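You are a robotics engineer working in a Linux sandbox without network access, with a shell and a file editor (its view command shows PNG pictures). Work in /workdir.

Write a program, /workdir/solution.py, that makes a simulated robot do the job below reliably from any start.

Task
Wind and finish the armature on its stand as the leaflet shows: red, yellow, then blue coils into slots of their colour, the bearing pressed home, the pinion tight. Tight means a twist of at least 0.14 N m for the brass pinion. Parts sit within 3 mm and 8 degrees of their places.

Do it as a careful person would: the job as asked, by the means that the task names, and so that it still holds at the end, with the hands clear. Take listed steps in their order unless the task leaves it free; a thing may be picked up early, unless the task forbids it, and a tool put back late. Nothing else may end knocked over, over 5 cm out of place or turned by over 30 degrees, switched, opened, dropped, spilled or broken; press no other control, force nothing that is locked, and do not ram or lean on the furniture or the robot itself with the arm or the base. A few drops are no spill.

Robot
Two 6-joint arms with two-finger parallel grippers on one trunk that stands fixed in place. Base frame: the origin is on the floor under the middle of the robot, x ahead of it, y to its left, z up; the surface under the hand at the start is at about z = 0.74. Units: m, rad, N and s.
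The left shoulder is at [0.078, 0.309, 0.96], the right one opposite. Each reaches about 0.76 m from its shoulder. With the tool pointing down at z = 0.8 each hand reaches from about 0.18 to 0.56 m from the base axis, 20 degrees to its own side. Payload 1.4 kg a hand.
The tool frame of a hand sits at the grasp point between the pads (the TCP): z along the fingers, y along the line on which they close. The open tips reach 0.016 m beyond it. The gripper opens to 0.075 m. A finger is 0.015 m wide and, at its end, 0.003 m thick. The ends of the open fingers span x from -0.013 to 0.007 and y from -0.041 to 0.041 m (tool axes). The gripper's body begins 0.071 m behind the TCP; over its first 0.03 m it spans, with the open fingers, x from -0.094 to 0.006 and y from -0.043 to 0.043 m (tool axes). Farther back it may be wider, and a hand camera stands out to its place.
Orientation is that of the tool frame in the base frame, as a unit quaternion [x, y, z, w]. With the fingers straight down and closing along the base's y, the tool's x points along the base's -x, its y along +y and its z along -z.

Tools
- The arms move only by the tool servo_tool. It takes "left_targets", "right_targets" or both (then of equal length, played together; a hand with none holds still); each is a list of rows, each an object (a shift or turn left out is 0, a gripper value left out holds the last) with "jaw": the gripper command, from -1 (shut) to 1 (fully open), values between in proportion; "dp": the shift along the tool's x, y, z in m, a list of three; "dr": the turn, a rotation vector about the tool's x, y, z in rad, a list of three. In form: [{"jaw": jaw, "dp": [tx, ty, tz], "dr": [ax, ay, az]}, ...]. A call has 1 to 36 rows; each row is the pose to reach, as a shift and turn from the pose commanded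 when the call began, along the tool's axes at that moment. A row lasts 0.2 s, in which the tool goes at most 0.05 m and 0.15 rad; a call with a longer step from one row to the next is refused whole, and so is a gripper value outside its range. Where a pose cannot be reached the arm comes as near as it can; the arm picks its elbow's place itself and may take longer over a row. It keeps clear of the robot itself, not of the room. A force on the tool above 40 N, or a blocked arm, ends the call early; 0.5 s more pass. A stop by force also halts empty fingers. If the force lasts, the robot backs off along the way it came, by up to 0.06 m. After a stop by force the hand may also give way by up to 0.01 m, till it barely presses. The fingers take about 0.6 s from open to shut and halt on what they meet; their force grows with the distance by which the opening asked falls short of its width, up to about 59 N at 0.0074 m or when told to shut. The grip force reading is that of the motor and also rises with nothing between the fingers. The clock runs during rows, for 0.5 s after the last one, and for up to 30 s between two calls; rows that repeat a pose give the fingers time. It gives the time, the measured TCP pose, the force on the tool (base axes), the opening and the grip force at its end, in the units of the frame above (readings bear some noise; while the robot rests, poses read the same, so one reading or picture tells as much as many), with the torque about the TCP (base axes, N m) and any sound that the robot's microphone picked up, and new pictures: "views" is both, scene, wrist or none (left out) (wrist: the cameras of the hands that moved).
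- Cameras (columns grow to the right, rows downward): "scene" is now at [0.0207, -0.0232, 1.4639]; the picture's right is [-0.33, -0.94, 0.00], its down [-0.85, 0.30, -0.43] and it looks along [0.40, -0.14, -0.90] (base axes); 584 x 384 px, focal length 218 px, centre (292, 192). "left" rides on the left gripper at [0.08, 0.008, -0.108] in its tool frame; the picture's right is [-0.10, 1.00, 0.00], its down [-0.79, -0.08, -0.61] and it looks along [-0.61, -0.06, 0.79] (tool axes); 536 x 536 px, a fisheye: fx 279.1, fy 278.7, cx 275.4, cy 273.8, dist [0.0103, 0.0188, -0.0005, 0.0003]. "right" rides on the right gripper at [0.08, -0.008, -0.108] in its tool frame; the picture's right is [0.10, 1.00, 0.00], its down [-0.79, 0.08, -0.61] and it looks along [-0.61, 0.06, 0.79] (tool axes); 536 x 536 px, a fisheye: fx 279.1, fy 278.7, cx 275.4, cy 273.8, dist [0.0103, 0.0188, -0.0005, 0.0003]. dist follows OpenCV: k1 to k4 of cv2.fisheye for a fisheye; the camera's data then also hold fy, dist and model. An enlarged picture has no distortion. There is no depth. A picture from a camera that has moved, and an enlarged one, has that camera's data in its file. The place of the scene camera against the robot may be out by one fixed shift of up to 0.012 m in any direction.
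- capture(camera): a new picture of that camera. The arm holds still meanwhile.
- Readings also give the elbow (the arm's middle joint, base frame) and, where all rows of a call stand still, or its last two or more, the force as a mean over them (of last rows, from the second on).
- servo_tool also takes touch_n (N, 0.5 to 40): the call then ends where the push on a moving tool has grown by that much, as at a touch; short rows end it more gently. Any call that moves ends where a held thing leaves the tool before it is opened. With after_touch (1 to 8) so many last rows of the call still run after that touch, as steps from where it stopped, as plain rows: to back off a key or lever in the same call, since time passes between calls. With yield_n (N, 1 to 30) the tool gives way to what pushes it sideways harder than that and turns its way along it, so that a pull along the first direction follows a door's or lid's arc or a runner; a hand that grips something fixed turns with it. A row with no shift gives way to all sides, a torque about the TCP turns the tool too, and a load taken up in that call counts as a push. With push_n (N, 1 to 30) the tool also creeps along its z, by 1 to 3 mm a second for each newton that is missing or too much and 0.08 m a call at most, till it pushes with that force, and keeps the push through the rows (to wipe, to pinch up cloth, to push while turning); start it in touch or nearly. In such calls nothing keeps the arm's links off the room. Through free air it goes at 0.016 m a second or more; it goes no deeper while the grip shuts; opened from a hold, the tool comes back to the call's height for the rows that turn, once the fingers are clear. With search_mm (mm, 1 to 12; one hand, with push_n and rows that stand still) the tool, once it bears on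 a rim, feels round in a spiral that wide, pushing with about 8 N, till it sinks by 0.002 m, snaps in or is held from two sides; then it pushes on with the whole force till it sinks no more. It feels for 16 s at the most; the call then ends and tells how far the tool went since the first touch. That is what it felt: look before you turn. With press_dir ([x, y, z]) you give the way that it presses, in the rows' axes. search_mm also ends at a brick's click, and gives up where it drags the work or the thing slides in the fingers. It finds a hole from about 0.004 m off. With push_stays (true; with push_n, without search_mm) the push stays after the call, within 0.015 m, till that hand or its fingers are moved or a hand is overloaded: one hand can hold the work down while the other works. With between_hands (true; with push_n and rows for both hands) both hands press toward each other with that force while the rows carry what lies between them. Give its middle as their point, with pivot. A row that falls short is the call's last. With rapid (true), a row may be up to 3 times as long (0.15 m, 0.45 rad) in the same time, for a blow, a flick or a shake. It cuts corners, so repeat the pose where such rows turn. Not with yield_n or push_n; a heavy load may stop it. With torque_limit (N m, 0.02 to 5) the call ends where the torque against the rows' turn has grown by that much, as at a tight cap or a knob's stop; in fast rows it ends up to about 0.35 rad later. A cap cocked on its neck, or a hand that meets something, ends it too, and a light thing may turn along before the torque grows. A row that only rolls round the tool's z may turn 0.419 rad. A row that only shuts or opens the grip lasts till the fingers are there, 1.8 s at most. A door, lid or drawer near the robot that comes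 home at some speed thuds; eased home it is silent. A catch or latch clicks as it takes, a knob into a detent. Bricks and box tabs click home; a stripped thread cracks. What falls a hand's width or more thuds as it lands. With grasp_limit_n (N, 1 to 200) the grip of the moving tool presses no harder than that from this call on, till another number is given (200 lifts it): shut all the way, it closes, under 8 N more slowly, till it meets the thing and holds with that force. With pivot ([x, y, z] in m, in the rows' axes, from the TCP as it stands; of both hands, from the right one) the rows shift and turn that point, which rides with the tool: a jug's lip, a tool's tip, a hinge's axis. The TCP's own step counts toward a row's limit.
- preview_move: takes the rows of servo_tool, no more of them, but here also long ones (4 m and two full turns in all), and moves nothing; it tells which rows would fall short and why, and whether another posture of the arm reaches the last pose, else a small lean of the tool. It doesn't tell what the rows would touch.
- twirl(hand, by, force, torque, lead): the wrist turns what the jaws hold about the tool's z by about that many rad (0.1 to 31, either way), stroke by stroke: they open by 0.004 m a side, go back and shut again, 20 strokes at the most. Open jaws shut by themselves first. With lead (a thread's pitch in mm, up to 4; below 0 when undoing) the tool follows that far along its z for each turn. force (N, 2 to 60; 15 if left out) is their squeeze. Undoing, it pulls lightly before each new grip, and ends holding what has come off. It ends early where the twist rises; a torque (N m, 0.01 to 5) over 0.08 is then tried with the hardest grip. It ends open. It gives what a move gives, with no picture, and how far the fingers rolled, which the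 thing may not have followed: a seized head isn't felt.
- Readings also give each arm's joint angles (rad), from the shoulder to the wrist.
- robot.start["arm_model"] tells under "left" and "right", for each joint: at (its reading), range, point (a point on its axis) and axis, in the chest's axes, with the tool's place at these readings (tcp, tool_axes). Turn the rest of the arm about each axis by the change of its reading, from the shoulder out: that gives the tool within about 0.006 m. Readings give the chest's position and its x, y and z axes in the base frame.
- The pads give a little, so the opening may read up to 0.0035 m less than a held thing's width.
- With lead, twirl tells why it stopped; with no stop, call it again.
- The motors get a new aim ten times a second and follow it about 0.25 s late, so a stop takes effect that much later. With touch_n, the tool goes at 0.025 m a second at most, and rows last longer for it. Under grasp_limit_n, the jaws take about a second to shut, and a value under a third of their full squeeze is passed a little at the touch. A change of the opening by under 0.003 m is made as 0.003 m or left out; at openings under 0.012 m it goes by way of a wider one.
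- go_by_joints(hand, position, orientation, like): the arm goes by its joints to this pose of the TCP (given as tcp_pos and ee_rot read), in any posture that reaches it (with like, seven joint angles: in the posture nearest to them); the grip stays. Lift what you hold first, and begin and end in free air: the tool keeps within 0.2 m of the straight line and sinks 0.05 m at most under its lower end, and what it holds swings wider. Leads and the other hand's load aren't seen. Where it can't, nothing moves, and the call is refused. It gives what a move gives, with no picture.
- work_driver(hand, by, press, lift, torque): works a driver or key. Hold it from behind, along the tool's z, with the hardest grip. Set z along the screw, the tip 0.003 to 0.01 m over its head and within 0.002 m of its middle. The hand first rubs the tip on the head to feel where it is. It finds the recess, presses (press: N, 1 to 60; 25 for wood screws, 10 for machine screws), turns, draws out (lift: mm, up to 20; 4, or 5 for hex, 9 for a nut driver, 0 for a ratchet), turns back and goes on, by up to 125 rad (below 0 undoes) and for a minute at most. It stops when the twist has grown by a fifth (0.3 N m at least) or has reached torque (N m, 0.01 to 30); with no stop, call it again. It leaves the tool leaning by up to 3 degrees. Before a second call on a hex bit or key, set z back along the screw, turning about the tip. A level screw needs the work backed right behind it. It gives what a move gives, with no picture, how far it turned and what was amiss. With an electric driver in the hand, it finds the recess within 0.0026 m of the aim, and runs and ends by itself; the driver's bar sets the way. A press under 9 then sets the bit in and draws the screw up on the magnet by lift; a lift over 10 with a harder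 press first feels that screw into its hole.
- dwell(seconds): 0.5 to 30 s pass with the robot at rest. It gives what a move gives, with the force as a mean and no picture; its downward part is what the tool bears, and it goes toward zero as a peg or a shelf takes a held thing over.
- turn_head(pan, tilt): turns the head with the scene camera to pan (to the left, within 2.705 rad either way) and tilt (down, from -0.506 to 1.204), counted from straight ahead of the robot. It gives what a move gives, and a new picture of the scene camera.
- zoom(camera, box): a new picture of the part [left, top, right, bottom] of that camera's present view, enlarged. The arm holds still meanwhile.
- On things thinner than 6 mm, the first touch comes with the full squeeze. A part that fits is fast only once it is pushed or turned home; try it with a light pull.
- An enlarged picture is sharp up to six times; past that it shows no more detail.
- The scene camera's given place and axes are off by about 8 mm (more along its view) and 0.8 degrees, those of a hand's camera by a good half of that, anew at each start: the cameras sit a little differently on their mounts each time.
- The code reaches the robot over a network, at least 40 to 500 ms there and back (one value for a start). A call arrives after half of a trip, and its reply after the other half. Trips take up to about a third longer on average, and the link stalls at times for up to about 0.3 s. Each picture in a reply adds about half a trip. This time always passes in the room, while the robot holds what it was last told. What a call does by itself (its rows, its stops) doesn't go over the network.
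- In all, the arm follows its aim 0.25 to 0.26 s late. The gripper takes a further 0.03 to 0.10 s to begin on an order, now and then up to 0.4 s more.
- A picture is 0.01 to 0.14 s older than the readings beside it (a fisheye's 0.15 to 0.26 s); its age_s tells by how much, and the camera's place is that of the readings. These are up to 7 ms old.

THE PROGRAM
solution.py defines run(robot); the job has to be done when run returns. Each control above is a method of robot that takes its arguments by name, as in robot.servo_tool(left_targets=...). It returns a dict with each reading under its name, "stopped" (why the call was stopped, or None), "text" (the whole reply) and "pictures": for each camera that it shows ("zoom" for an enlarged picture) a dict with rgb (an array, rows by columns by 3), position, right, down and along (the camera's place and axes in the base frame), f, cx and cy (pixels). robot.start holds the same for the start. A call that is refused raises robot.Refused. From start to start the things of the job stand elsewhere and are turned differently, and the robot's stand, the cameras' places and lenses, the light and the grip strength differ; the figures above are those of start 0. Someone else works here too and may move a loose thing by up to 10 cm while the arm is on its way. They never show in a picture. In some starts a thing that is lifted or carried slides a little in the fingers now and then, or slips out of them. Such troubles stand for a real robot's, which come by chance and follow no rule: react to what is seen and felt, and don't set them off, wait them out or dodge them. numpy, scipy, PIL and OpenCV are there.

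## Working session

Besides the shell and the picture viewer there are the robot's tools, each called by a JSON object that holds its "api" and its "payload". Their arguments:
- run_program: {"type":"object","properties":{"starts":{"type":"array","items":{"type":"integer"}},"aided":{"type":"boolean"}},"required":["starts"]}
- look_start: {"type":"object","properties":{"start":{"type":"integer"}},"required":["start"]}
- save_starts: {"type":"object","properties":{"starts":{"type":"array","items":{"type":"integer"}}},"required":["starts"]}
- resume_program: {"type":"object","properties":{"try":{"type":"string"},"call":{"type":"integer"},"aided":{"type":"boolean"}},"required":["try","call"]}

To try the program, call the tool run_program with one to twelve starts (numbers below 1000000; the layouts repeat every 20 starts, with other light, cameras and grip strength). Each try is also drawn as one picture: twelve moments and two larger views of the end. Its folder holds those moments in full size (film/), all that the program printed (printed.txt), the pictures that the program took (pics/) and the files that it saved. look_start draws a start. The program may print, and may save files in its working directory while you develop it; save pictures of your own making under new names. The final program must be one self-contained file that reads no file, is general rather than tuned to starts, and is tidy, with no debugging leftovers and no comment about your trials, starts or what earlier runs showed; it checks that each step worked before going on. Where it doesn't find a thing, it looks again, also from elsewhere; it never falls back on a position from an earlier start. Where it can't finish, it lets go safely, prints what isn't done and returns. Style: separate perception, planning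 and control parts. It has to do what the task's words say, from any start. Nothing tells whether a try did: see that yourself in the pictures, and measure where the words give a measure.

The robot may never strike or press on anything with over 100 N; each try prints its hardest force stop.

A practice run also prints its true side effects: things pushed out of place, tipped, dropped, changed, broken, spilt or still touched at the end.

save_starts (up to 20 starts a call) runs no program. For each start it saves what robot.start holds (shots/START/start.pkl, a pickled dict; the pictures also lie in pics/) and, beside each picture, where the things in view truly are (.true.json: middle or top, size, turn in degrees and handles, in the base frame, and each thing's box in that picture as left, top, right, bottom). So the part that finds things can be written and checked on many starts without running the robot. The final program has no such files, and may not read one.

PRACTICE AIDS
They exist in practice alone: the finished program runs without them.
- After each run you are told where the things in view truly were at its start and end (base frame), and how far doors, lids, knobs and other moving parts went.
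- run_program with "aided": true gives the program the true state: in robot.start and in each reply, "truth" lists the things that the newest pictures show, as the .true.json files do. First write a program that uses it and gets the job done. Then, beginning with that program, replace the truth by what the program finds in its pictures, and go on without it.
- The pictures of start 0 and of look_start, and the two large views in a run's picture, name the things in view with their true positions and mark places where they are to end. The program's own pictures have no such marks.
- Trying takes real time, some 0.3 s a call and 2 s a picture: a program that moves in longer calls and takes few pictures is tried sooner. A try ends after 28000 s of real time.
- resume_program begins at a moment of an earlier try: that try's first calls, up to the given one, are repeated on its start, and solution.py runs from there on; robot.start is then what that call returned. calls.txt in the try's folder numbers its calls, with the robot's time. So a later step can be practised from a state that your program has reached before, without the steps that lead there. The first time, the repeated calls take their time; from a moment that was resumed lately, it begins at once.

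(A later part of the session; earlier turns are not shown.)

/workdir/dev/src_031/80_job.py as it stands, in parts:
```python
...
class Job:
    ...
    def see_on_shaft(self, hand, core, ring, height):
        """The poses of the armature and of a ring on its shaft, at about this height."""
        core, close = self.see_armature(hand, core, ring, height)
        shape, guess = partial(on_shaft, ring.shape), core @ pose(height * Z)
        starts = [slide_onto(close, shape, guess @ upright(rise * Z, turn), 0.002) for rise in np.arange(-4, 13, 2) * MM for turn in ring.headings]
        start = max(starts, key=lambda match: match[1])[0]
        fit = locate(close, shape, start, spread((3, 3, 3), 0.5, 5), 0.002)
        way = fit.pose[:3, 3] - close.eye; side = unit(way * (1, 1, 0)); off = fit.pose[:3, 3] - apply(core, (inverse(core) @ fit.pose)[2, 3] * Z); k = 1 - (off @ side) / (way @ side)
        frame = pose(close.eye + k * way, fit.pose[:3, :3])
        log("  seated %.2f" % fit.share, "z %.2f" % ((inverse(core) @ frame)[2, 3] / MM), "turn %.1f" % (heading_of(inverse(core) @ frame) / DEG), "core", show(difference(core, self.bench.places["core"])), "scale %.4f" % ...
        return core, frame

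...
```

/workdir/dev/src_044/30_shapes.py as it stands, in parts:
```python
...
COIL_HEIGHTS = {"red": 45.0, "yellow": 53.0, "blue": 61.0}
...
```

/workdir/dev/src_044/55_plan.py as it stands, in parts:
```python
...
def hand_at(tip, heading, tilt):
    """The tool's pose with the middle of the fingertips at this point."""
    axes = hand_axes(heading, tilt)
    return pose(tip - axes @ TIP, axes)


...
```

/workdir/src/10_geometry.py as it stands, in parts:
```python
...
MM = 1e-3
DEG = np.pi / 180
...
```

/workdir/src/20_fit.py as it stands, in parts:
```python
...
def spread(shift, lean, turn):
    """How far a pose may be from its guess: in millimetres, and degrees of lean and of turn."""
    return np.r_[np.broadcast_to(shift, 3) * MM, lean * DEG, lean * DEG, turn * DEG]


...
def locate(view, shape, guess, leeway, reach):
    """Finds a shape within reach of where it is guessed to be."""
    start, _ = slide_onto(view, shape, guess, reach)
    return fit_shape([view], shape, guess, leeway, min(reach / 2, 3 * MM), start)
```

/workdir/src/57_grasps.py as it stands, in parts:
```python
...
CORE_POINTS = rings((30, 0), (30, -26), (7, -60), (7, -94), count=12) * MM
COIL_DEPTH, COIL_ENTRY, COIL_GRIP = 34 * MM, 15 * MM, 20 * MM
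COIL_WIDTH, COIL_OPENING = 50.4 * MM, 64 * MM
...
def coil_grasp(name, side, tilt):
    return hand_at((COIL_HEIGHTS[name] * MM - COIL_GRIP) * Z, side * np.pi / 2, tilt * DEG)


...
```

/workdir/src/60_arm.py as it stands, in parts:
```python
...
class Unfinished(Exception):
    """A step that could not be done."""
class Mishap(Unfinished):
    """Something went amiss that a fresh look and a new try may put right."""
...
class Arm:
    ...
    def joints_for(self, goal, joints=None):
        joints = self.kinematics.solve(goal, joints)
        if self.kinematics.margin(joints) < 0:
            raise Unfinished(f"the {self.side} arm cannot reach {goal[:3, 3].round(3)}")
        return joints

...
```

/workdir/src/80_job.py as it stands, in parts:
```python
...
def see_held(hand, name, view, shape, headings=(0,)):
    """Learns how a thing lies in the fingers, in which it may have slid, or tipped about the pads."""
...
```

```bash
cd /workdir; cat src/80_job.py
```

```text
# ======================================================================================
# The job: what the hands' cameras see of the work
# ======================================================================================

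def seen(name, view, shape, guess, leeway, reach, least=0.4):
    """The pose of a thing near its guess; after a poor match it is sought farther aside, nearer and deeper."""
    fit, sight = locate(view, shape, guess, leeway, reach), unit(guess[:3, 3] - view.eye)
    for depth in (0, -0.01, 0.01):
        if fit.share < least + 0.15:
            other = locate(view, shape, shifted(guess, depth * sight), leeway, reach + 0.014)
            fit = other if other.share > fit.share + 0.1 else fit
    if fit.share < least:
        raise Mishap(f"the {name} is not seen where it should be")
    return fit.pose


def levelled(frame, height):
    """The frame set upright about the point at this height on its axis."""
    return upright(apply(frame, height * Z) - height * Z, heading_of(frame))


def cover(ring, height):
    """The cylinder, in millimetres, that a ring at this height hides."""
    return ring.radius / MM, height / MM, (height + ring.height) / MM


def see_held(hand, name, view, shape, headings=(0,)):
    """Learns how a thing lies in the fingers, in which it may have slid, or tipped about the pads."""
    pads, best = pose(apply(hand.tool, 0.7 * TIP)), None
    for tip in np.array([0, 8, -8, 16, -16, 24, -24]) * DEG:
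        guess = nudged(pads, np.r_[ORIGIN, tip * hand.tool[:3, 1]]) @ inverse(pads) @ hand.held
        starts = [slide_onto(view, shape, guess @ upright(ORIGIN, turn), 0.008 if tip else 0.004) for turn in headings]
        fit = locate(view, shape, max(starts, key=lambda match: match[1])[0], spread(3, 4, 3), 0.002)
        best = fit if best is None or fit.share > best.share else best
        if best.share > 0.55:
            break
    log("  in hand %.2f" % best.share, show(difference(best.pose, hand.held)))  #dev
    if best.share < 0.25:
        raise Mishap(f"the {name} is not seen in the fingers")
    hand.grasp = inverse(best.pose) @ hand.tool


# ======================================================================================
# The job: its steps
# ======================================================================================

class Job:
    def __init__(self, robot):
        self.bench = Bench(robot)
        self.hands = self.left, self.right = [Hand(robot, side, self.bench.obstacles) for side in ("left", "right")]
        self.loose, self.mouths = [CORE, *RINGS], {name: coil_mouths(name) for name in COIL_COLOURS}
        self.taken, self.fitted = set(), []

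    def steps(self):
        return ([("looking over the bench", self.prepare), ("the core in its stand", self.mount_core)]
                + [(f"the {name} coils", partial(self.wind, name)) for name in COIL_COLOURS]
                + [(f"the {ring.name}", partial(self.fit_ring, ring)) for ring in RINGS])

    def persist(self, step):
        """Does a step; after a mishap it lets go, looks over the bench and takes the step up anew."""
        for _ in range(6):
            try:
                return step()
            except Mishap as mishap:
                print("trying again:", mishap)
                self.stand_clear()
                self.look_again()
        raise Unfinished("it went amiss too often")

    def stand_clear(self):
        for hand in self.hands:
            hand.withdraw()

    def use(self, hand):
        for other in self.hands:
            if other is not hand:
                other.park()
        return hand

    def look_again(self):
        bench = self.bench
        for thing in self.loose:
            bench.forget(thing.name)
        bench.survey(self.loose)
        if any(self.mouths.values()) and not bench.survey([RACK]):
            bench.survey_coils()

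    def find(self, thing):
        """Where a thing stands; what the head does not see is sought with the hands' cameras."""
        bench = self.bench
        if thing.name not in bench.places:
            self.stand_clear()
            bench.survey([thing])
        for x, y in SEARCH_TILES:
            hand = self.left if y > 0 else self.right
            if thing.name in bench.places:
                return bench.places[thing.name]
            with suppress(Unfinished):
                self.use(hand).go(vantage(hand.kinematics, np.array([x, y, BENCH])))
                bench.survey([thing], hand.look, [(x, y)], 0.13)
        raise Unfinished(f"the {thing.name} is nowhere to be seen")

    def prepare(self):
        bench = self.bench
        for hand in self.hands:
            hand.park()
        bench.turn_head()
        bench.note_leaflet()
        bench.survey((STAND, RACK, CORE))
        for thing in (STAND, RACK, CORE):
            self.find(thing)
        bench.survey_coils()
        bench.survey(RINGS)
        bench.forget("unseen")
        for hand, landmarks in ((self.left, (STAND, RACK)), (self.right, (STAND, CORE))):
            self.calibrate(self.use(hand), landmarks)

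    def calibrate(self, hand, landmarks):
        """Brings a hand's readings into line with what the head has seen."""
        for thing, reach in zip(landmarks, (0.04, 0.015)):
            known = self.find(thing)
            bearing = hand.kinematics.bearing(known[:3, 3])
            tip = np.r_[known[:2, 3], 0.90 if thing is CORE else 0.84] - 0.05 * radial(bearing)
            hand.go(nearest_pose(hand.kinematics, hand_at(tip, bearing, 20 * DEG)))
            if not hand.fingers_seen:
                hand.find_fingers()
            view = hand.look(known[:3, 3], thing.radius + reach + (0.075 if thing is RACK else 0.012))
            rough = locate(view, thing.shape, known, spread(25, 6, 6), reach).pose
            rough = fit_shape([view], thing.shape, known, spread(25, 6, 6), 8 * MM, rough).pose
            found = seen(thing.name, view, thing.shape, rough, spread(25, 6, 6), 0.004, 0.3)
            log("  calibrate", hand.side, thing.name, show(difference(found, known)))  #dev
            hand.calibrate(found, known)
        if not hand.fingers_seen:
            raise Mishap(f"the {hand.side} camera does not see its fingers")

    def mount_core(self):
        bench, core, stand = self.bench, self.find(CORE), self.find(STAND)
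        hand, grasp, way_round = plan_core(self.hands, core, shifted(stand, SEAT * Z))
        log("--- core", hand.side, round(facing(core @ grasp) / DEG), round(facing(stand @ way_round @ grasp) / DEG))  #dev
        self.use(hand).go(shifted(core @ grasp, 0.045 * Z), hand.OPEN)
        for height in (0.02, 0):
            core = seen("core", hand.look(core[:3, 3] - 0.01 * Z, 0.042), core_shape, core, spread(8, 1.5, 2), 0.008)
            hand.slide(shifted(core @ grasp, height * Z))
        hand.grip("core", 60 * MM, 40)
        bench.forget("core")
        hand.lift(grasp, CORE_POINTS, 0.06, CORE_WEIGHT)
        hand.go(shifted(stand @ way_round @ grasp, (SEAT + 0.055) * Z))

        def sight(hidden):
            nonlocal stand
            stand = seen("stand", hand.look(stand[:3, 3] + 0.03 * Z, 0.1), stand_shape, stand, spread(8, 1.5, 2), 0.012)
            see_held(hand, "core", hand.look(hand.tool[:3, 3], 0.042), core_shape)
            log("  core over stand", show(difference(inverse(stand @ way_round) @ hand.held, pose(SEAT * Z))))  #dev
            return shifted(levelled(stand, 0.03) @ way_round @ hand.grasp, (SEAT + SOCKET_DEPTH) * Z)

        hand.insert("core", sight, CORE_END, 0.016, 1.3 * MM)
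        hand.slide(shifted(sight(0.016), -(SOCKET_DEPTH + 0.004) * Z), learn=0)
        if (sight(SOCKET_DEPTH) - hand.tool)[2, 3] < SOCKET_DEPTH - 8 * MM:
            raise Mishap("the core does not go down in its stand")
        hand.release(hand.OPEN)
        seat = shifted(stand, SEAT * Z) @ way_round
        core = seen("core", hand.look(hand.tool[:3, 3], 0.042), core_shape, seat, spread(5, 2, 2), 0.008)
        off = difference(core, seat)
        log("  core seated", show(off))  #dev
        if off[2] > 1.5 * MM or norm(off[3:5]) > 2 * DEG or abs(off[5]) > 6 * DEG:
            raise Mishap("the core does not sit in its stand")
        bench.note(CORE, shifted(bench.places["stand"], SEAT * Z))
        self.loose.remove(CORE)
        hand.rise(0.03)

    def wind(self, name):
        mouths = self.mouths[name]
        if sum(coil[0] == name for coil in self.bench.coils.values()) < len(mouths):
            hand = self.hover(0.045)
            mouths[:] = [mouth for mouth in mouths if not self.coil_is_home(hand, name, self.bench.places["core"], mouth)]
        while mouths:
            for carry in plan_winding(self.hands, self.bench, name, mouths):
                log("---", name, carry.place, carry.into, carry.hand.side, round(180 - lean_of(carry.grasp) / DEG), "%.1f" % carry.score)  #dev
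                hand = self.use(carry.hand)
                self.take_coil(hand, carry.place, carry.grasp)
                if isinstance(carry.into, int):
                    self.insert_coil(hand, name, mouths[carry.into])
                    del mouths[carry.into]
                else:
                    self.rack_coil(hand, name, *carry.into)
                hand.rise(0.03)

    def hover(self, height):
        """Brings a hand to where it sees the armature, its fingertips at this height over the slots."""
        core = self.bench.places["core"][:3, 3]
        hand = min(self.hands, key=lambda hand: norm(hand.kinematics.points[0] - core))
        bearing = hand.kinematics.bearing(core)
        self.use(hand).go(nearest_pose(hand.kinematics, hand_at(core + height * Z, bearing, 15 * DEG)), hand.OPEN)
        return hand

    def take_coil(self, hand, place, grasp):
        name, bow = self.bench.coils[place]
        coil, middle = self.bench.places["rack"] @ in_rack(place, bow), COIL_HEIGHTS[name] * MM - 0.015
        hand.go(shifted(coil @ grasp, 0.035 * Z), COIL_OPENING)
        for height, reach in ((0.012, 0.012), (0, 0.004)):
            coil = seen("coil", hand.look(apply(coil, middle * Z), 0.045), racked_coil(name), coil, spread(8, 3, 3), reach)
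            hand.slide(shifted(coil @ grasp, height * Z))
        rep(hand, coil @ grasp, "  at coil")  #dev
        hand.line_up(lambda: coil @ grasp, lambda: TIP, 2.5 * MM)
        hand.grip("coil", COIL_WIDTH, 20)
        self.bench.forget(place)
        hand.lift(grasp, coil_points(name), 0.03)

    def enter_coil(self, hand, name, shape, target, mouth, depth, tolerance):
        """Lowers the held coil's legs into the holes at this pose of a target; returns the target's pose."""
        def sight(hidden):
            nonlocal target
            view = hand.look(((target @ mouth)[:3, 3] + apply(hand.held, COIL_HEIGHTS[name] * MM * Z)) / 2, 0.052)
            target = seen("coil's place", view, shape, target, spread(8, 1.5, 2), 0.008)
            see_held(hand, "coil", view, partial(coil_shape, name, hidden / MM))
            log("  coil in mouth", show(difference(inverse(target @ mouth) @ hand.held, np.eye(4))))  #dev
            return target @ mouth @ hand.grasp

        hand.go(target @ mouth @ COIL_HOVER @ hand.grasp)
        hand.insert(f"{name} coil", sight, ORIGIN, depth, tolerance)
        hand.release(COIL_OPENING)
        return target

    def insert_coil(self, hand, name, mouth):
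        core = self.enter_coil(hand, name, wound_core(name), self.bench.places["core"], mouth, COIL_ENTRY, 1.0 * MM)
        self.bench.obstacles.post("coils", core[:3, 3], (25, (SEAT - COIL_DEPTH) / MM + COIL_HEIGHTS[name]))
        if not self.coil_is_home(hand, name, core, mouth):
            raise Mishap(f"the {name} coil is not down in its slots")

    def coil_is_home(self, hand, name, core, mouth):
        view = hand.look(core[:3, 3] + 0.005 * Z, 0.042)
        core = seen("core", view, wound_core(name), core, spread(6, 1, 1), 0.008)
        coil = locate(view, partial(coil_shape, name, COIL_DEPTH / MM), core @ mouth @ pose(-COIL_DEPTH * Z), spread((1, 1, 8), 2, 2), 0.006)
        off = difference(inverse(core @ mouth) @ coil.pose, pose(-COIL_DEPTH * Z))
        log("  coil seated %.2f" % coil.share, show(off))  #dev
        return coil.share > 0.24 and off[2] < 3.5 * MM and norm(off[:2]) < 4 * MM

    def rack_coil(self, hand, name, place, bow):
        shape = partial(rack_shape, self.bench.free_places())
        self.enter_coil(hand, name, shape, self.bench.places["rack"], rack_mouth(place, bow), 12 * MM, 1.2 * MM)
        self.bench.note_coil(place, name, bow)

    def fit_ring(self, ring):
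        core, height = self.bench.places["core"], None
        if ring in self.taken:
            hand = self.hover(0.085)
            core, height = self.seek_on_shaft(hand, core, ring)
        if height is None:
            hand, tilt, on_bench, at_shaft = plan_ring(self.hands, ring, self.find(ring), core)
            log("---", ring.name, hand.side, round(tilt / DEG), round(on_bench / DEG), round(at_shaft / DEG))  #dev
            self.take_ring(self.use(hand), ring, tilt, on_bench)
            hand.go(over(core, 0.082, hand.grasp, at_shaft))
            core, height = self.lower_ring(hand, ring, core, np.inf)
        self.bench.forget(ring.name)
        for _ in range(4):
            if height > RING_RESTS[ring]:
                self.grip_on_shaft(hand, core, ring, height)
                core, height = self.lower_ring(hand, ring, core, height + 2.5 * MM)
        if height > RING_RESTS[ring]:
            raise Mishap(f"the {ring.name} has not gone down the shaft")
        if ring is BEARING:
            self.press_home(hand, core, ring, height)
        if ring is PINION:
            hand = self.screw_tight(hand, core, ring, height)
        if ring is not BAND:
            self.straighten(hand, core, ring)
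        self.loose.remove(ring)
        self.fitted.append(cover(ring, RING_SEATS[ring]))
        hand.rise(0.04)

    def take_ring(self, hand, ring, tilt, heading):
        frame, opening = self.bench.places[ring.name], ring_opening(ring)
        tool = lambda height: hand_at(frame[:3, 3] + (RING_GRIPS[ring] + height) * Z, heading, tilt)
        hand.go(tool(0.035), opening)
        for height, reach in ((0.012, 0.016), (0, 0.005)):
            view = hand.look(frame[:3, 3] + ring.height / 2 * Z, ring.radius * 1.1 + reach)
            frame = seen(ring.name, view, ring.shape, ring.best_heading(view, frame, reach)[0], spread(6, 1, 5), 0.002)
            log("  ring at", mm(frame[:3, 3]), "%.1f" % (lean_of(frame) / DEG))  #dev
            hand.settle(tool(height), 1.2 * MM + height)
        rep(hand, tool(0), "  at ring")  #dev
        middle = apply(inverse(hand.tool), frame[:3, 3]) * (1, 0, 1)
        grasp = inverse(upright(apply(hand.tool, middle), heading_of(frame))) @ hand.tool
        hand.grip(ring.name, 2 * ring.radius, ring_squeeze(ring))
        self.bench.forget(ring.name)
        self.taken.add(ring)
        hand.lift(grasp, ring_points(ring), 0.03)
        see_held(hand, ring.name, hand.look(hand.held[:3, 3], max(0.024, 1.2 * ring.radius)), ring.shape, ring.headings)

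    def see_armature(self, hand, core, ring, height=None):
        """The armature's pose and a close picture of the ring at this height on it, or else in the fingers."""
        near = hand.held[:3, 3] if height is None else apply(core, (height + ring.height / 2) * Z)
        wide, close = hand.look(apply(core, 0.025 * Z), 0.055), hand.look(near, max(0.024, 1.25 * ring.radius))
        if height is None:
            see_held(hand, ring.name, close, ring.shape, ring.headings)
            height = (inverse(core) @ hand.held)[2, 3]
        shape = partial(armature_shape, self.fitted + [cover(ring, height)])
        rough = seen("armature", wide, shape, core, spread(6, 0.5, 2), 0.008, 0.3)
        return fit_shape([wide, close], shape, core, spread(6, 0.5, 2), 0.7 * MM, rough).pose, close

    def match_on_shaft(self, hand, core, ring, height):
        """How well a ring is seen on the shaft round about this height, the armature's pose and the ring's height."""
        core, close = self.see_armature(hand, core, ring, height)
        shape, guess = partial(on_shaft, ring.shape), core @ pose(height * Z)
        starts = [slide_onto(close, shape, guess @ upright(rise * Z, turn), 0.002)
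                  for rise in np.arange(-6, 11, 2) * MM for turn in ring.headings]
        fit = locate(close, shape, max(starts, key=lambda match: match[1])[0], spread(3, 0.5, 5), 0.002)
        log("  on shaft %.2f" % fit.share, mm((inverse(core) @ fit.pose)[:3, 3]), "core", show(difference(core, self.bench.places["core"])))  #dev
        return fit.share, core, (inverse(core) @ fit.pose)[2, 3]

    def see_on_shaft(self, hand, core, ring, height):
        share, core, height = self.match_on_shaft(hand, core, ring, height)
        if share < 0.3:
            raise Mishap(f"the {ring.name} is not seen on the shaft")
        return core, height

    def seek_on_shaft(self, hand, core, ring):
        """The armature's pose and a ring's height on it, wherever it may have come to rest; None if it is not on."""
        best = 0.3, core, None
        for height in (RING_RESTS[ring] - 2 * MM, *(entry - 4 * MM for entry, _ in RING_GATES[ring][::-1])):
            if best[0] < 0.45:
                best = max(best, self.match_on_shaft(hand, core, ring, height), key=lambda match: match[0])
        if best[2] is not None:
            top = (SEAT + best[2] + ring.height) / MM
            self.bench.obstacles.post(f"fitted {ring.name}", self.bench.places["core"][:3, 3], (ring.radius / MM, top))
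        return best[1:]

    def grip_on_shaft(self, hand, core, ring, height):
        frame = core @ pose(height * Z)
        hand.settle(pose(apply(frame, RING_GRIPS[ring] * Z) - hand.tool[:3, :3] @ TIP, hand.tool[:3, :3]), 1.2 * MM)
        hand.grip(ring.name, 2 * ring.radius, 15)
        hand.grasp, hand.load = inverse(frame) @ hand.tool, ring_points(ring)

    def lower_ring(self, hand, ring, core, below):
        """Brings the held ring down, lining it up above each place below this height where the shaft widens.

        Lets go, and returns the armature's pose and the ring's height on it.
        """
        core, passed = self.see_armature(hand, core, ring)[0], True
        for entry, tolerance in RING_GATES[ring]:
            if passed and entry < below:
                hand.slide(over(core, entry + 4.5 * MM, hand.grasp, facing(hand.tool)))
                core, passed = self.pass_gate(hand, ring, core, entry, tolerance, 8 if entry == TOP else 3)
                if entry == TOP and not passed:
                    raise Mishap(f"the {ring.name} does not go over the shaft")
                hand.source = None
        if passed:
            hand.slide(over(core, RING_DROPS[ring], hand.grasp, facing(hand.tool)), learn=0)
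        hand.release(ring_opening(ring))
        core, height = self.seek_on_shaft(hand, core, ring)
        if height is None:
            raise Mishap(f"the {ring.name} is not seen on the shaft")
        return core, height

    def pass_gate(self, hand, ring, core, entry, tolerance, tries):
        """Eases the held ring down past this height; where it catches, it tries a little to each side."""
        for attempt in range(tries):
            if attempt:
                hand.dip(hand.held[:3, 3], -5 * MM)
            offset = 0.35 * MM * np.sqrt(max(attempt - 1, 0)) * radial(facing(hand.tool) + 2.4 * (attempt - 2))
            core, gap = self.aim_ring(hand, ring, core, entry, offset, tolerance)
            for _ in range(2):
                if gap > -1.5 * MM:
                    hand.dip(hand.held[:3, 3], gap + 3.5 * MM)
                    core, _ = self.see_armature(hand, core, ring)
                    gap = (inverse(core) @ hand.held)[2, 3] - entry
                    log("  dipped", mm((inverse(core) @ hand.held)[:3, 3]), "gap %.1f" % (gap / MM), "lean", np.degrees(core[:2, 2]))  #dev
            if gap < -1.5 * MM:
                return core, True
        return core, False

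    def aim_ring(self, hand, ring, core, entry, offset, tolerance):
        """Holds the ring where a dip of the arm lands it on the axis; returns the armature's pose and the gap."""
        for attempt in range(10):
            core, _ = self.see_armature(hand, core, ring)
            bottom, on_core = hand.held[:3, 3], inverse(core) @ hand.held
            gap = on_core[2, 3] - entry
            landing = hand.kinematics.forward(hand.dipped(bottom, gap)) @ inverse(hand.grasp)
            miss = apply(core, entry * Z) + offset - landing[:3, 3]
            log("  on core", mm(on_core[:3, 3]), "tip %.1f" % (lean_of(on_core) / DEG), "gap %.1f miss" % (gap / MM), mm(miss), "lean", np.degrees(core[:2, 2]))  #dev
            if gap < -1.5 * MM:
                return core, gap
            if lean_of(on_core) > 3 * DEG or norm(miss[:2]) > 4 * MM or not 1 * MM < gap < 8 * MM:
                hand.slide(over(core, entry + 4.5 * MM, hand.grasp, facing(hand.tool)))
            elif norm(miss[:2]) > tolerance * max(1, attempt / 2.5):
                hand.trim(bottom, miss, tolerance)
            else:
                return core, gap
        raise Mishap(f"the {ring.name} does not come to rest over the shaft")

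    def straighten(self, hand, core, ring):
        """Sets the armature upright, by a ring on its shaft, if it has come to lean in its socket."""
        for _ in range(4):
            core, height = self.see_on_shaft(hand, core, ring, RING_SEATS[ring])
            if lean_of(core) < 1.5 * DEG:
                return
            self.grip_on_shaft(hand, core, ring, height)
            tip = apply(hand.tool, TIP)
            hand.trim(tip, (SOCKET_FLOOR - tip[2]) * core[:3, 2], 0.6 * MM)
            hand.release(ring_opening(ring))
        raise Mishap("the armature leans in its stand")

    def press_home(self, hand, core, ring, height):
        """Presses a ring down with the fingertips' corners, one at each side of the shaft."""
        for force in (24, 28, 32, 35):
            axes, top = hand_axes(facing(hand.tool), 10 * DEG), apply(core, (height + ring.height) * Z)
            goal = pose(top + 3.5 * MM * Z - axes @ CORNER, axes)
            hand.set_jaw(ring_opening(ring), 3)
            hand.settle(goal, 1.5 * MM)
            hand.line_up(lambda: goal, lambda: CORNER, 0.8 * MM)
            hand.set_jaw(12.5 * MM, 3)
            corner = apply(hand.tool, CORNER)
            hand.dip(corner, corner[2] - top[2] + 3 * MM)
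            snapped = hand.push(force)
            log("  pushed", force, mm(apply(hand.tool, CORNER) - top), hand.force)  #dev
            hand.dip(corner, -6 * MM)
            hand.set_jaw(ring_opening(ring), 3)
            core, height = self.see_on_shaft(hand, core, ring, height)
            if height < RING_SEATS[ring] + (1.2 if snapped else 0.6 if force > 30 else 0) * MM:
                return
        raise Mishap(f"the {ring.name} does not go home")

    def screw_tight(self, hand, core, ring, height):
        """Runs a ring down its thread under a light grip, then turns it under a hard one till it is tight."""
        tip = lambda: apply(core, (height + 7 * MM) * Z)
        turner, first, last = plan_strokes(self.hands, tip())
        if turner is not hand:
            hand.rise(0.04)
            hand = self.use(turner)
            hand.go(hand_at(tip() + 0.025 * Z, (first + last) / 2, SCREW_TILT), SCREW_OPENING)
            core, height = self.see_on_shaft(hand, core, ring, height)
        hand.settle(hand_at(tip(), facing(hand.tool), SCREW_TILT), 1.5 * MM)
        before = np.inf
        for _ in range(int(12 * np.pi / (first - last))):
            hand.swing(apply(hand.tool, TIP), first - facing(hand.tool))
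            core, height = self.see_on_shaft(hand, core, ring, height)
            goal = hand_at(tip(), first, SCREW_TILT)
            log("  tip off", mm(apply(hand.tool, TIP) - tip()))  #dev
            hand.line_up(lambda: goal, lambda: TIP, 1.5 * MM, 2.5 * MM)
            if height < RING_SEATS[ring] + (1.2 if height > before - 0.1 * MM else 0.3) * MM:
                hand.grip(ring.name, 2 * ring.radius, 55)
                tight = hand.twist(apply(hand.tool, TIP), last - first, TIGHT)
            else:
                hand.grip(ring.name, 2 * ring.radius, 10)
                hand.swing(apply(hand.tool, TIP), last - first)
                tight = False
            hand.release(SCREW_OPENING)
            if tight:
                return hand
            before = height
        raise Mishap(f"the {ring.name} does not come tight")


def run(robot):
    job = Job(robot)
    steps = job.steps()
    try:
        while steps:
            job.persist(steps[0][1])
            steps.pop(0)
    except Exception as reason:
        log(traceback.format_exc()[-1500:])  #dev
        print(f"stopped, since {reason}; not done: {', '.join(name for name, _ in steps)}")
    with suppress(Unfinished, robot.Refused):
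        job.stand_clear()
```

```bash
cd /workdir; ls runs | tail -30 | tr '\n' ' '; echo; for r in runs/04[0-6]_*; do grep -H "trying again\|stopped, since\|STOPPED\|heard.*thud" $r/printed.txt 2>/dev/null | sed 's/runs\///; s/\/printed.txt//' | cut -c1-170; done
```

```text
044_start17 044_start20 044_start21 044_start22 044_start23 044_start24 044_start25 044_start26 044_start27 044_start28 045_start29 045_start30 045_start31 045_start32 045_start33 045_start34 045_start35 045_start36 045_start37 045_start38 045_start39 045_start42 046_start30 046_start36 046_start39 046_start43 047_start36 048_start36 049_start36 050_start36 
040_start11:[106]    [106] STOPPED stopped in row 21 (right hand): the held thing left the tool; the commanded pose is now the measured one
040_start11:[106]    [106] heard thud
040_start11:[106] trying again: stopped in row 21 (right hand): the held thing left the tool; the commanded pose is now the measured one
040_start11:[124] stopped, since a yellow coil is missing; not done: the yellow coils, the blue coils, the band, the collar, the fan, the bearing, the pinion
040_start12:[89] stopped, since no hand can bring a yellow coil to its slots; not done: the yellow coils, the blue coils, the band, the collar, the fan, the bearing, the 
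040_start14:[246] trying again: the band is not seen where it should be
040_start4:[365]    [365] STOPPED stopped in row 9 (right hand): the held thing left the tool; the commanded pose is now the measured one
040_start4:[365] trying again: stopped in row 9 (right hand): the held thing left the tool; the commanded pose is now the measured one
040_start4:[373] trying again: the pinion is not seen where it should be
040_start4:[381] trying again: the pinion is not seen where it should be
040_start4:[389] trying again: the pinion is not seen where it should be
040_start4:[397] trying again: the pinion is not seen where it should be
040_start4:[405] trying again: the pinion is not seen where it should be
040_start4:[411] stopped, since it went amiss too often; not done: the pinion
040_start7:[392] trying again: the pinion is not seen where it should be
042_start12:[101]    [101] STOPPED stopped in row 4 (right hand): the held thing left the tool; the commanded pose is now the measured one
042_start12:[101] trying again: stopped in row 4 (right hand): the held thing left the tool; the commanded pose is now the measured one
042_start12:[530] trying again: the fan does not go over the shaft
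044_start15:[184] trying again: the left hand does not come to rest where it should
044_start15:[304] trying again: the band is not seen where it should be
044_start16:[77] trying again: the coil's place is not seen where it should be
044_start16:[108] trying again: the coil's place is not seen where it should be
044_start16:[139] trying again: the coil's place is not seen where it should be
044_start16:[170] trying again: the coil's place is not seen where it should be
044_start16:[201] trying again: the coil's place is not seen where it should be
044_start16:[232] trying again: the coil's place is not seen where it should be
044_start16:[252] stopped, since it went amiss too often; not done: the red coils, the yellow coils, the blue coils, the band, the collar, the fan, the bearing, the pinio
044_start22:[50] stopped, since a red coil is missing; not done: the red coils, the yellow coils, the blue coils, the band, the collar, the fan, the bearing, the pinion
044_start24:[215] trying again: the band is not seen where it should be
044_start27:[375] trying again: the pinion is not seen where it should be
045_start30:[152]    [152] STOPPED stopped in row 16 (left hand): the force on the tool passed its limit at 40 N (the readings are from after the stop); the commanded pos
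045_start30:[152] trying again: stopped in row 16 (left hand): the force on the tool passed its limit at 40 N (the readings are from after the stop); the commanded pose i
045_start30:[172] stopped, since a yellow coil is missing; not done: the yellow coils, the blue coils, the band, the collar, the fan, the bearing, the pinion
045_start32:[375] trying again: the collar does not come to rest over the shaft
045_start35:[310] trying again: the fan is not seen where it should be
045_start36:[225] trying again: the blue coil is not down in its slots
045_start39:[44] trying again: the core is not seen where it should be
045_start39:[92] stopped, since the core is nowhere to be seen; not done: the core in its stand, the red coils, the yellow coils, the blue coils, the band, the collar, th
046_start30:[393] trying again: the bearing is not seen where it should be
046_start36:[112]    [112] STOPPED stopped in row 13 (right hand): the held thing left the tool; the commanded pose is now the measured one
046_start36:[112] trying again: stopped in row 13 (right hand): the held thing left the tool; the commanded pose is now the measured one
046_start36:[193] stopped, since max() iterable argument is empty; not done: the yellow coils, the blue coils, the band, the collar, the fan, the bearing, the pinion
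046_start39:[230] trying again: the band is not seen where it should be
```

```bash
cd /workdir; cat dev/dv.py dev/sumlog.py dev/t_plan3.py dev/fits.py; cat dev/e34.py
```

```text
# dev helpers: loads src modules into one namespace
import glob,pickle,json,os,sys
for _f in sorted(glob.glob('/workdir/src/*.py')): exec(compile(open(_f).read(),_f,'exec'))
np.set_printoptions(precision=3,suppress=True,linewidth=200)
def loadpic(path):
    if path.endswith('.pkl'): return pickle.load(open(path,'rb'))
    d=json.load(open(path[:-4]+'.json')); d={k:(np.array(v) if isinstance(v,list) else v) for k,v in d.items()}
    d['rgb']=cv2.imread(path)[...,::-1].copy(); return d
def overlay(view,items,scale=2,gain=1.3,crop=None):
    im=np.clip(view.rgb*gain,0,255).astype(np.uint8)
    im=cv2.resize(im,None,fx=scale,fy=scale,interpolation=cv2.INTER_CUBIC)
    allp=[]
    for shape,frame in items:
        p=Probes(view,shape,frame); p.scan(5); m=p.misses(frame) if len(p.points) else []
        for uv,mm in zip(p.pixels,m):
            c=(0,255,0) if abs(mm)<1.2 else (255,160,0) if abs(mm)<6 else (255,0,255)
            cv2.circle(im,tuple(np.rint(((uv+0.5)*scale-0.5)*8).astype(int)),int(8*1.2),c,-1,cv2.LINE_AA,3)
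        allp.append(p.pixels)
    if crop and sum(map(len,allp)):
        a=np.vstack(allp)*scale; lo=np.maximum(a.min(0)-crop,0).astype(int); hi=(a.max(0)+crop).astype(int)
        im=im[lo[1]:hi[1],lo[0]:hi[0]]
    return im
def sheet(ims,out='/workdir/view/a.png',cols=3,size=None,labels=None):
    if size: ims=[cv2.resize(i,None,fx=size/max(i.shape[:2]),fy=size/max(i.shape[:2]),interpolation=cv2.INTER_AREA) for i in ims]
    h=max(i.shape[0] for i in ims); w=max(i.shape[1] for i in ims); rows=(len(ims)+cols-1)//cols
    M=np.zeros((h*rows,w*cols,3),np.uint8)
    for k,i in enumerate(ims):
        M[k//cols*h:k//cols*h+i.shape[0],k%cols*w:k%cols*w+i.shape[1]]=i
        if labels: cv2.putText(M,str(labels[k]),(k%cols*w+3,k//cols*h+14),0,0.45,(255,255,0),1,cv2.LINE_AA)
    cv2.imwrite(out,M[...,::-1])
def loadview(path):
    rgb,p,f,c=pickle.load(open(path,'rb')); v=View.__new__(View); v.rgb=rgb.astype(np.float32); v.pose=p; v.focal=f; v.centre=c; v.dist=None; v.size=np.array(v.rgb.shape[1::-1]); return v
class _U(pickle.Unpickler):
    def persistent_load(s,k): return globals().get(k)
    def find_class(s,m,n):
        return globals()[n] if n in globals() and not m.startswith(('numpy','functools')) else super().find_class(m,n)
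def loadck(path): return _U(open(path,'rb')).load()
def rundir(run): return glob.glob('/workdir/runs/%s*'%run)[0]
def getview(run,call):
    w,p,f,c,png=pickle.load(open(rundir(run)+'/views/%03d.pkl'%call,'rb'))
    v=View(dict(rgb=cv2.imdecode(png,1),position=p[:3,3],right=p[:3,0],down=p[:3,1],along=p[:3,2],f=f[0],fy=f[1],cx=c[0]+0.5,cy=c[1]+0.5),w); return v
def getfit(run,call,name): return loadck(rundir(run)+'/fits/%03d_%s.pkl'%(call,name))[2:]
def show(d): return '%s %s'%(np.round(d[:3]*1e3,2),np.round(np.degrees(d[3:]),2))
# usage: sumlog.py RUN : one summary per start
import sys,glob,re
for d in sorted(glob.glob('/workdir/runs/%s_start*'%sys.argv[1]),key=lambda d:int(d.split('start')[1])):
    try: L=open(d+'/log.txt').read().splitlines()
    except Exception as e: print(d,e); continue
    ck=[l.split()[3] for l in L if '== checkpoint' in l]
    tw=[l.split()[2] for l in L if 'twist' in l]
    sh=[float(m[1]) for l in L if (m:=re.search(r'in hand ([\d.]+)',l))]
    cs=[m[1] for l in L if (m:=re.search(r'coil seated ([\d.]+)',l))]
    on=[m[1] for l in L if (m:=re.search(r'on shaft ([\d.]+)',l))]
    print(d.split('/')[-1],'last',ck[-1:] ,'twist',tw[-1:],len(tw),'minhand',min(sh or [0]),'coil',min(cs or ['-']),'shaft',min(on or ['-']),'dips',sum('dipped' in l for l in L),'aims',sum('on core' in l for l in L),'pushes',sum('pushed' in l for l in L))
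    for l in L:
        m=re.search(r'in hand [\d.]+ \[(.*?)\] \[(.*?)\]',l)
        if m and (max(abs(float(x)) for x in m[1].split())>2.0 or max(abs(float(x)) for x in m[2].split()[:2])>4) or re.search('FINGERS|STOPPED|trying|stopped|Trace|heard (?!snap)',l): print('     ',l[:170])
exec(open('/workdir/dev/dv.py').read())
import time
def detail(hand,tools,but):
    qs=np.array([hand.kinematics.solve(t) for t in tools]); k=hand.kinematics
    m=np.minimum(qs-k.low,k.high-qs); m[:,2]=9; j=np.unravel_index(m.argmin(),m.shape)[1]
    pts=hand_points(COIL_OPENING,hand.mount); room=min(hand.obstacles.clearance(apply(t,pts),but) for t in tools)
    return 'J%d %2.0f q3 %.2f r%2.0f'%(j+1,m.min()/DEG,qs[:,2].min(),room/MM)
for d in sorted(glob.glob('/workdir/runs/%s*'%sys.argv[1]))[:int(sys.argv[2])]:
    if not os.path.exists(d+'/ck_mount_core.pkl'): continue
    calls,job=loadck(d+'/ck_mount_core.pkl'); b=job.bench; t0=time.time(); print(d[-7:])
    for name in COIL_COLOURS:
        mouths=job.mouths[name]; cs=[]
        while mouths:
            cs=cs or plan_winding(job.hands,b,name,mouths); c=cs.pop(0); k=c.into; c=c._replace(into=None if isinstance(k,int) else k); rack=b.places['rack']; start=rack@in_rack(c.place,b.coils[c.place][1])
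            end=rack@rack_mouth(*c.into) if c.into else b.places['core']@mouths[k]
            print('   ',name[0],c.place,c.into or '      ',c.hand.side[0],'%2d %5.1f'%(round(180-lean_of(c.grasp)/DEG),c.score),'|',detail(c.hand,lifted(start@c.grasp,0,.02,.04),(c.place,'rack')),'|',detail(c.hand,[end@c.grasp,end@COIL_HOVER@c.grasp],(c.place,'rack',*ARMATURE)))
            b.forget(c.place)
            if c.into: b.note_coil(c.into[0],name,c.into[1])
            else: del mouths[k]
    print('    %.0f s'%(time.time()-t0))
# usage: fits.py run [first last] [cols] [size] -> view/a.png
import sys,glob,cv2,numpy as np,os
run=glob.glob('/workdir/runs/%s*'%sys.argv[1])[0]
fs=sorted(glob.glob(run+'/fits/*.jpg'))
if len(sys.argv)>2:
    sel=sys.argv[2]
    if '-' in sel: a,b=map(int,sel.split('-')); fs=[f for f in fs if a<=int(os.path.basename(f)[:3])<=b]
    else: s=set(map(int,sel.split(','))); fs=[f for f in fs if int(os.path.basename(f)[:3]) in s]
cols=int(sys.argv[3]) if len(sys.argv)>3 else 3; size=int(sys.argv[4]) if len(sys.argv)>4 else 480
ims=[]
for f in fs:
    i=cv2.imread(f); i=cv2.resize(i,None,fx=size/max(i.shape[:2]),fy=size/max(i.shape[:2]),interpolation=cv2.INTER_AREA)
    cv2.putText(i,os.path.basename(f)[:-4],(3,14),0,0.45,(0,255,255),1,cv2.LINE_AA); ims.append(i)
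h=max(i.shape[0] for i in ims); w=max(i.shape[1] for i in ims); cols=min(cols,len(ims)); rows=(len(ims)+cols-1)//cols
M=np.zeros((h*rows,w*cols,3),np.uint8)
for k,i in enumerate(ims): M[k//cols*h:k//cols*h+i.shape[0],k%cols*w:k%cols*w+i.shape[1]]=i
cv2.imwrite('/workdir/view/a.png',M); print(len(ims),M.shape)
def run(robot):
    job=restore(robot,'/workdir/runs/046_start36/ck_red.pkl')
    for h in job.hands: h.set_jaw(None)
    name='yellow'; hand=job.use(job.right); grip=hand.grip
    def truth():
        hand.robot.capture(camera='right')
        t=min((t for t in PX.last_truth if 'yellow' in t['name']),key=lambda t:t['centre'][1]); return t
    for rep_ in range(3):
      for ahead,down,force in ((0,0,20),(4,3,20),(0,0,40),(4,3,40)):
        grasp=shifted(coil_grasp(name,1,44),np.array([0,ahead,-down])*MM)
        def g(n,w,f):
            global T0
            T0=truth(); grip(n,w,force); T0=(T0,truth(),facing(hand.tool)/DEG)
        hand.grip=g
        job.take_coil(hand,2,grasp); F=hand.force.copy(); miss=difference(hand.tool,shifted(hand.source,0.03*Z))
        view=hand.look(apply(hand.held,0.025*Z),0.045); see_held(hand,'coil',view,partial(coil_shape,name,0.0)); t=truth()
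        pass
        key='yaw'
        print((ahead,down,force),show(difference(grasp@inverse(hand.grasp),np.eye(4))),'true',T0[0][key],T0[1][key],t[key],'tilt',t['tilt'],'hand %.1f %.1f'%(T0[2],facing(hand.tool)/DEG),'miss',mm(miss[:3]))
        hand.slide(shifted(hand.source,0.017*Z)); hand.slide(shifted(hand.source,0.003*Z),learn=0); hand.release(COIL_OPENING); job.bench.note_coil(2,name,1); hand.rise(0.03)
```

```bash
cd /workdir; cp -r src dev/src_050; python3 - <<'E'
import re
def sub(path,a,b,n=1):
    s=open(path).read(); assert s.count(a)>=1,(path,a); open(path,'w').write(s.replace(a,b) if n==0 else s.replace(a,b,n))
sub('src/57_grasps.py','COIL_DEPTH, COIL_ENTRY, COIL_GRIP = 34 * MM, 15 * MM, 20 * MM','COIL_DEPTH, COIL_ENTRY = 34 * MM, 15 * MM')
sub('src/57_grasps.py','''    return hand_at((COIL_HEIGHTS[name] * MM - COIL_GRIP) * Z, side * np.pi / 2, tilt * DEG)
''','''    """The hand astride a coil, its tips set so far past the legs that these cross the middle of the pads."""
    tip = max(COIL_HEIGHTS[name] - 28, 23) * Z + 5.5 * np.sin(tilt * DEG) * side * Y
    return hand_at(tip * MM, side * np.pi / 2, tilt * DEG)
''')
sub('src/60_arm.py','raise Unfinished(f"the {self.side} arm cannot reach','raise Mishap(f"the {self.side} arm cannot reach')
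sub('src/80_job.py','''def see_held(hand, name, view, shape, headings=(0,)):
    """Learns how a thing lies in the fingers, in which it may have slid, or tipped about the pads."""''','''def see_held(hand, name, view, shape, headings=(0,), flat=False):
    """Learns how a thing lies in the fingers, in which it may have slid, or tipped about the pads.

    A flat thing's heading hardly shows from the front, so it is taken as unchanged unless that fits clearly worse.
    """''')
sub('src/80_job.py','''        fit = locate(view, shape, max(starts, key=lambda match: match[1])[0], spread(3, 4, 3), 0.002)
        best = fit if best is None''','''        start = max(starts, key=lambda match: match[1])[0]
        fit = locate(view, shape, start, spread(3, 4, 3), 0.002)
        if flat and (steady := locate(view, shape, start, spread(3, 4, 0.1), 0.002)).share > fit.share - 0.08:
            fit = steady
        best = fit if best is None''')
sub('src/80_job.py','see_held(hand, "coil", view, partial(coil_shape, name, hidden / MM))','see_held(hand, "coil", view, partial(coil_shape, name, hidden / MM), flat=True)')
E
grep -n COIL_GRIP src/*; time python3 dev/t_plan3.py 045_start3 9
```

```text
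start30
    r 0        r 32 -10.1 | J4 43 q3 1.05 r 8 | J4 55 q3 1.67 r84
    r 1        l 36 -12.1 | J4 52 q3 1.47 r10 | J4 37 q3 0.94 r84
    y 2        r 44 -18.2 | J5 52 q3 0.94 r33 | J5 59 q3 1.89 r85
    y 3 (1, -1) l  4 -20.2 | J6  8 q3 1.42 r12 | J4 23 q3 0.94 r96
    y 1        r 36 -33.2 | J4 45 q3 0.93 r13 | J4 58 q3 1.79 r86
    b 4        l 32  -9.0 | J4 40 q3 1.51 r20 | J4 46 q3 1.07 r94
    b 5 (0, 1) l 28  -8.2 | J6 35 q3 1.49 r200 | J4 42 q3 1.24 r76
    b 0        r 32 -23.6 | J4 42 q3 1.02 r 8 | J4 10 q3 1.12 r94
    13 s
start31
    r 0        r 32  -9.0 | J4 44 q3 1.03 r12 | J4 56 q3 1.67 r84
    r 1        l 36 -13.7 | J4 50 q3 1.44 r10 | J4 36 q3 0.91 r84
    y 2 (0, 1) l 28  -8.2 | J4 43 q3 1.42 r22 | J4 41 q3 1.21 r48
    y 0        r 32 -17.2 | J4 43 q3 1.02 r13 | J4 52 q3 1.64 r86
    y 3 (1, -1) l  8 -17.0 | J6 10 q3 1.35 r15 | J4 25 q3 0.98 r88
    y 1        r 40 -30.6 | J4 52 q3 1.03 r14 | J5 61 q3 1.87 r86
    b 4        l 32  -9.0 | J6 37 q3 1.48 r20 | J4 44 q3 1.05 r94
    b 5        l 32 -20.0 | J6  9 q3 1.30 r128 | J4 40 q3 0.87 r94
    14 s
start32
    r 0        r 40 -20.8 | J4 43 q3 1.02 r 6 | J4 61 q3 1.75 r84
    r 1        l 36 -21.7 | J4 46 q3 1.37 r 8 | J4 30 q3 0.79 r84
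    y 2 (0, 1) l 28  -8.2 | J4 39 q3 1.35 r22 | J4 36 q3 1.14 r49
    y 0        r 40 -29.0 | J4 43 q3 1.01 r 6 | J4 57 q3 1.70 r86
    y 3 (1, -1) l 12 -16.8 | J6  9 q3 1.24 r18 | J4 24 q3 0.97 r77
    y 1        r 44 -38.0 | J4 46 q3 0.92 r 7 | J5 60 q3 1.85 r85
    b 4        l 32 -10.2 | J4 34 q3 1.42 r20 | J4 39 q3 0.94 r94
    b 5        l 36 -20.8 | J6  7 q3 1.19 r140 | J4 44 q3 0.96 r94
    14 s
start33
    r 0        l 36 -29.4 | J4 45 q3 1.24 r12 | J4 27 q3 0.72 r84
    r 1        r 40 -13.7 | J4 50 q3 1.00 r11 | J4 65 q3 1.82 r84
    y 2        r 48 -19.3 | J5 51 q3 1.01 r25 | J5 59 q3 1.94 r85
    y 3 (1, -1) l 16 -14.5 | J6 11 q3 1.14 r19 | J4 25 q3 0.98 r72
    y 1        r 40 -28.2 | J4 49 q3 1.00 r11 | J4 62 q3 1.84 r86
    b 4        l 36 -10.8 | J6 31 q3 1.41 r17 | J4 46 q3 1.07 r94
    b 5        l 36 -18.8 | J6 11 q3 1.14 r133 | J4 42 q3 0.91 r94
    15 s
start34
    r 0        l 44 -41.5 | J4 47 q3 1.28 r-0 | J4 39 q3 0.95 r83
    r 1        r 44 -16.9 | J4 52 q3 1.02 r 8 | J5 65 q3 1.88 r83
    y 2        r 48 -22.6 | J2 51 q3 0.90 r27 | J5 60 q3 1.91 r85
    y 3 (1, -1) l 16 -18.7 | J4 13 q3 1.04 r19 | J4 19 q3 0.87 r69
    y 1        r 44 -35.6 | J4 52 q3 1.01 r 8 | J5 62 q3 1.89 r85
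    b 4        l 36 -11.0 | J6 29 q3 1.33 r17 | J4 41 q3 0.99 r94
    b 5 (2, -1) l 16 -12.1 | J4 19 q3 1.22 r154 | J4 21 q3 1.02 r146
    b 2        l 40 -25.8 | J4 38 q3 1.33 r140 | J4 47 q3 1.00 r94
    15 s
start35
    r 0        l 36 -13.9 | J4 52 q3 1.38 r11 | J4 36 q3 0.90 r84
    r 1        r 40 -15.3 | J4 47 q3 0.95 r 8 | J4 64 q3 1.80 r84
    y 2        r 48 -20.5 | J5 51 q3 0.95 r28 | J5 59 q3 1.92 r85
    y 3 (1, -1) l  8 -15.6 | J6 12 q3 1.37 r15 | J4 26 q3 1.00 r85
    y 1        r 40 -31.2 | J4 46 q3 0.94 r 8 | J4 61 q3 1.82 r86
    b 4        l 32  -9.0 | J6 34 q3 1.50 r20 | J4 45 q3 1.04 r94
    b 5        l 36 -17.0 | J6  9 q3 1.29 r137 | J4 50 q3 1.06 r94
    14 s
start36
    r 0        l 44 -46.4 | J4 46 q3 1.26 r-2 | J4 38 q3 0.96 r83
    r 1        r 36 -12.5 | J4 47 q3 0.94 r10 | J4 61 q3 1.76 r84
    y 2        r 44 -18.0 | J2 54 q3 0.94 r33 | J5 61 q3 1.89 r85
    y 3 (1, -1) l 16 -22.8 | J6  8 q3 1.02 r19 | J4 17 q3 0.84 r68
    y 1        r 36 -35.5 | J4 47 q3 0.94 r10 | J4 59 q3 1.79 r86
    b 4        l 36 -11.0 | J4 28 q3 1.31 r17 | J4 40 q3 0.98 r94
    b 5 (3, -1) l 16 -12.9 | J4 17 q3 1.20 r153 | J4 21 q3 1.11 r107
    b 3        l 40 -26.6 | J4 32 q3 1.33 r115 | J4 45 q3 1.00 r94
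    15 s
start37
    r 0        r 36 -15.1 | J4 44 q3 1.02 r 7 | J4 58 q3 1.71 r84
    r 1        l 36 -14.8 | J4 51 q3 1.45 r11 | J4 35 q3 0.89 r84
    y 2        r 48 -22.3 | J2 52 q3 0.91 r28 | J5 59 q3 1.92 r85
    y 3 (0, -1) l 16 -16.6 | J6  9 q3 1.28 r19 | J4 30 q3 0.97 r75
    y 0        r 36 -31.8 | J4 44 q3 1.01 r 7 | J4 56 q3 1.74 r86
    b 4        l 32  -9.0 | J6 34 q3 1.49 r20 | J4 45 q3 1.04 r94
    b 5        l 36 -17.1 | J6  9 q3 1.28 r133 | J4 50 q3 1.06 r94
    14 s
start38
    r 0        r 28 -10.9 | J4 38 q3 0.93 r 8 | J4 49 q3 1.57 r84
    r 1        l 36 -20.2 | J4 47 q3 1.39 r14 | J4 31 q3 0.81 r84
    y 2        r 44 -18.9 | J2 53 q3 0.92 r29 | J5 64 q3 1.89 r85
    y 3 (1, -1) l 12 -15.7 | J6 11 q3 1.25 r18 | J4 25 q3 0.99 r82
    y 1        r 36 -29.3 | J4 46 q3 0.92 r10 | J4 58 q3 1.79 r86
    b 4        l 32  -9.5 | J6 35 q3 1.44 r20 | J4 40 q3 0.96 r94
    b 5        l 36 -17.3 | J6  9 q3 1.21 r127 | J4 45 q3 0.98 r94
    15 s
real	2m10.176s
user	2m9.795s
sys	0m0.111s
```

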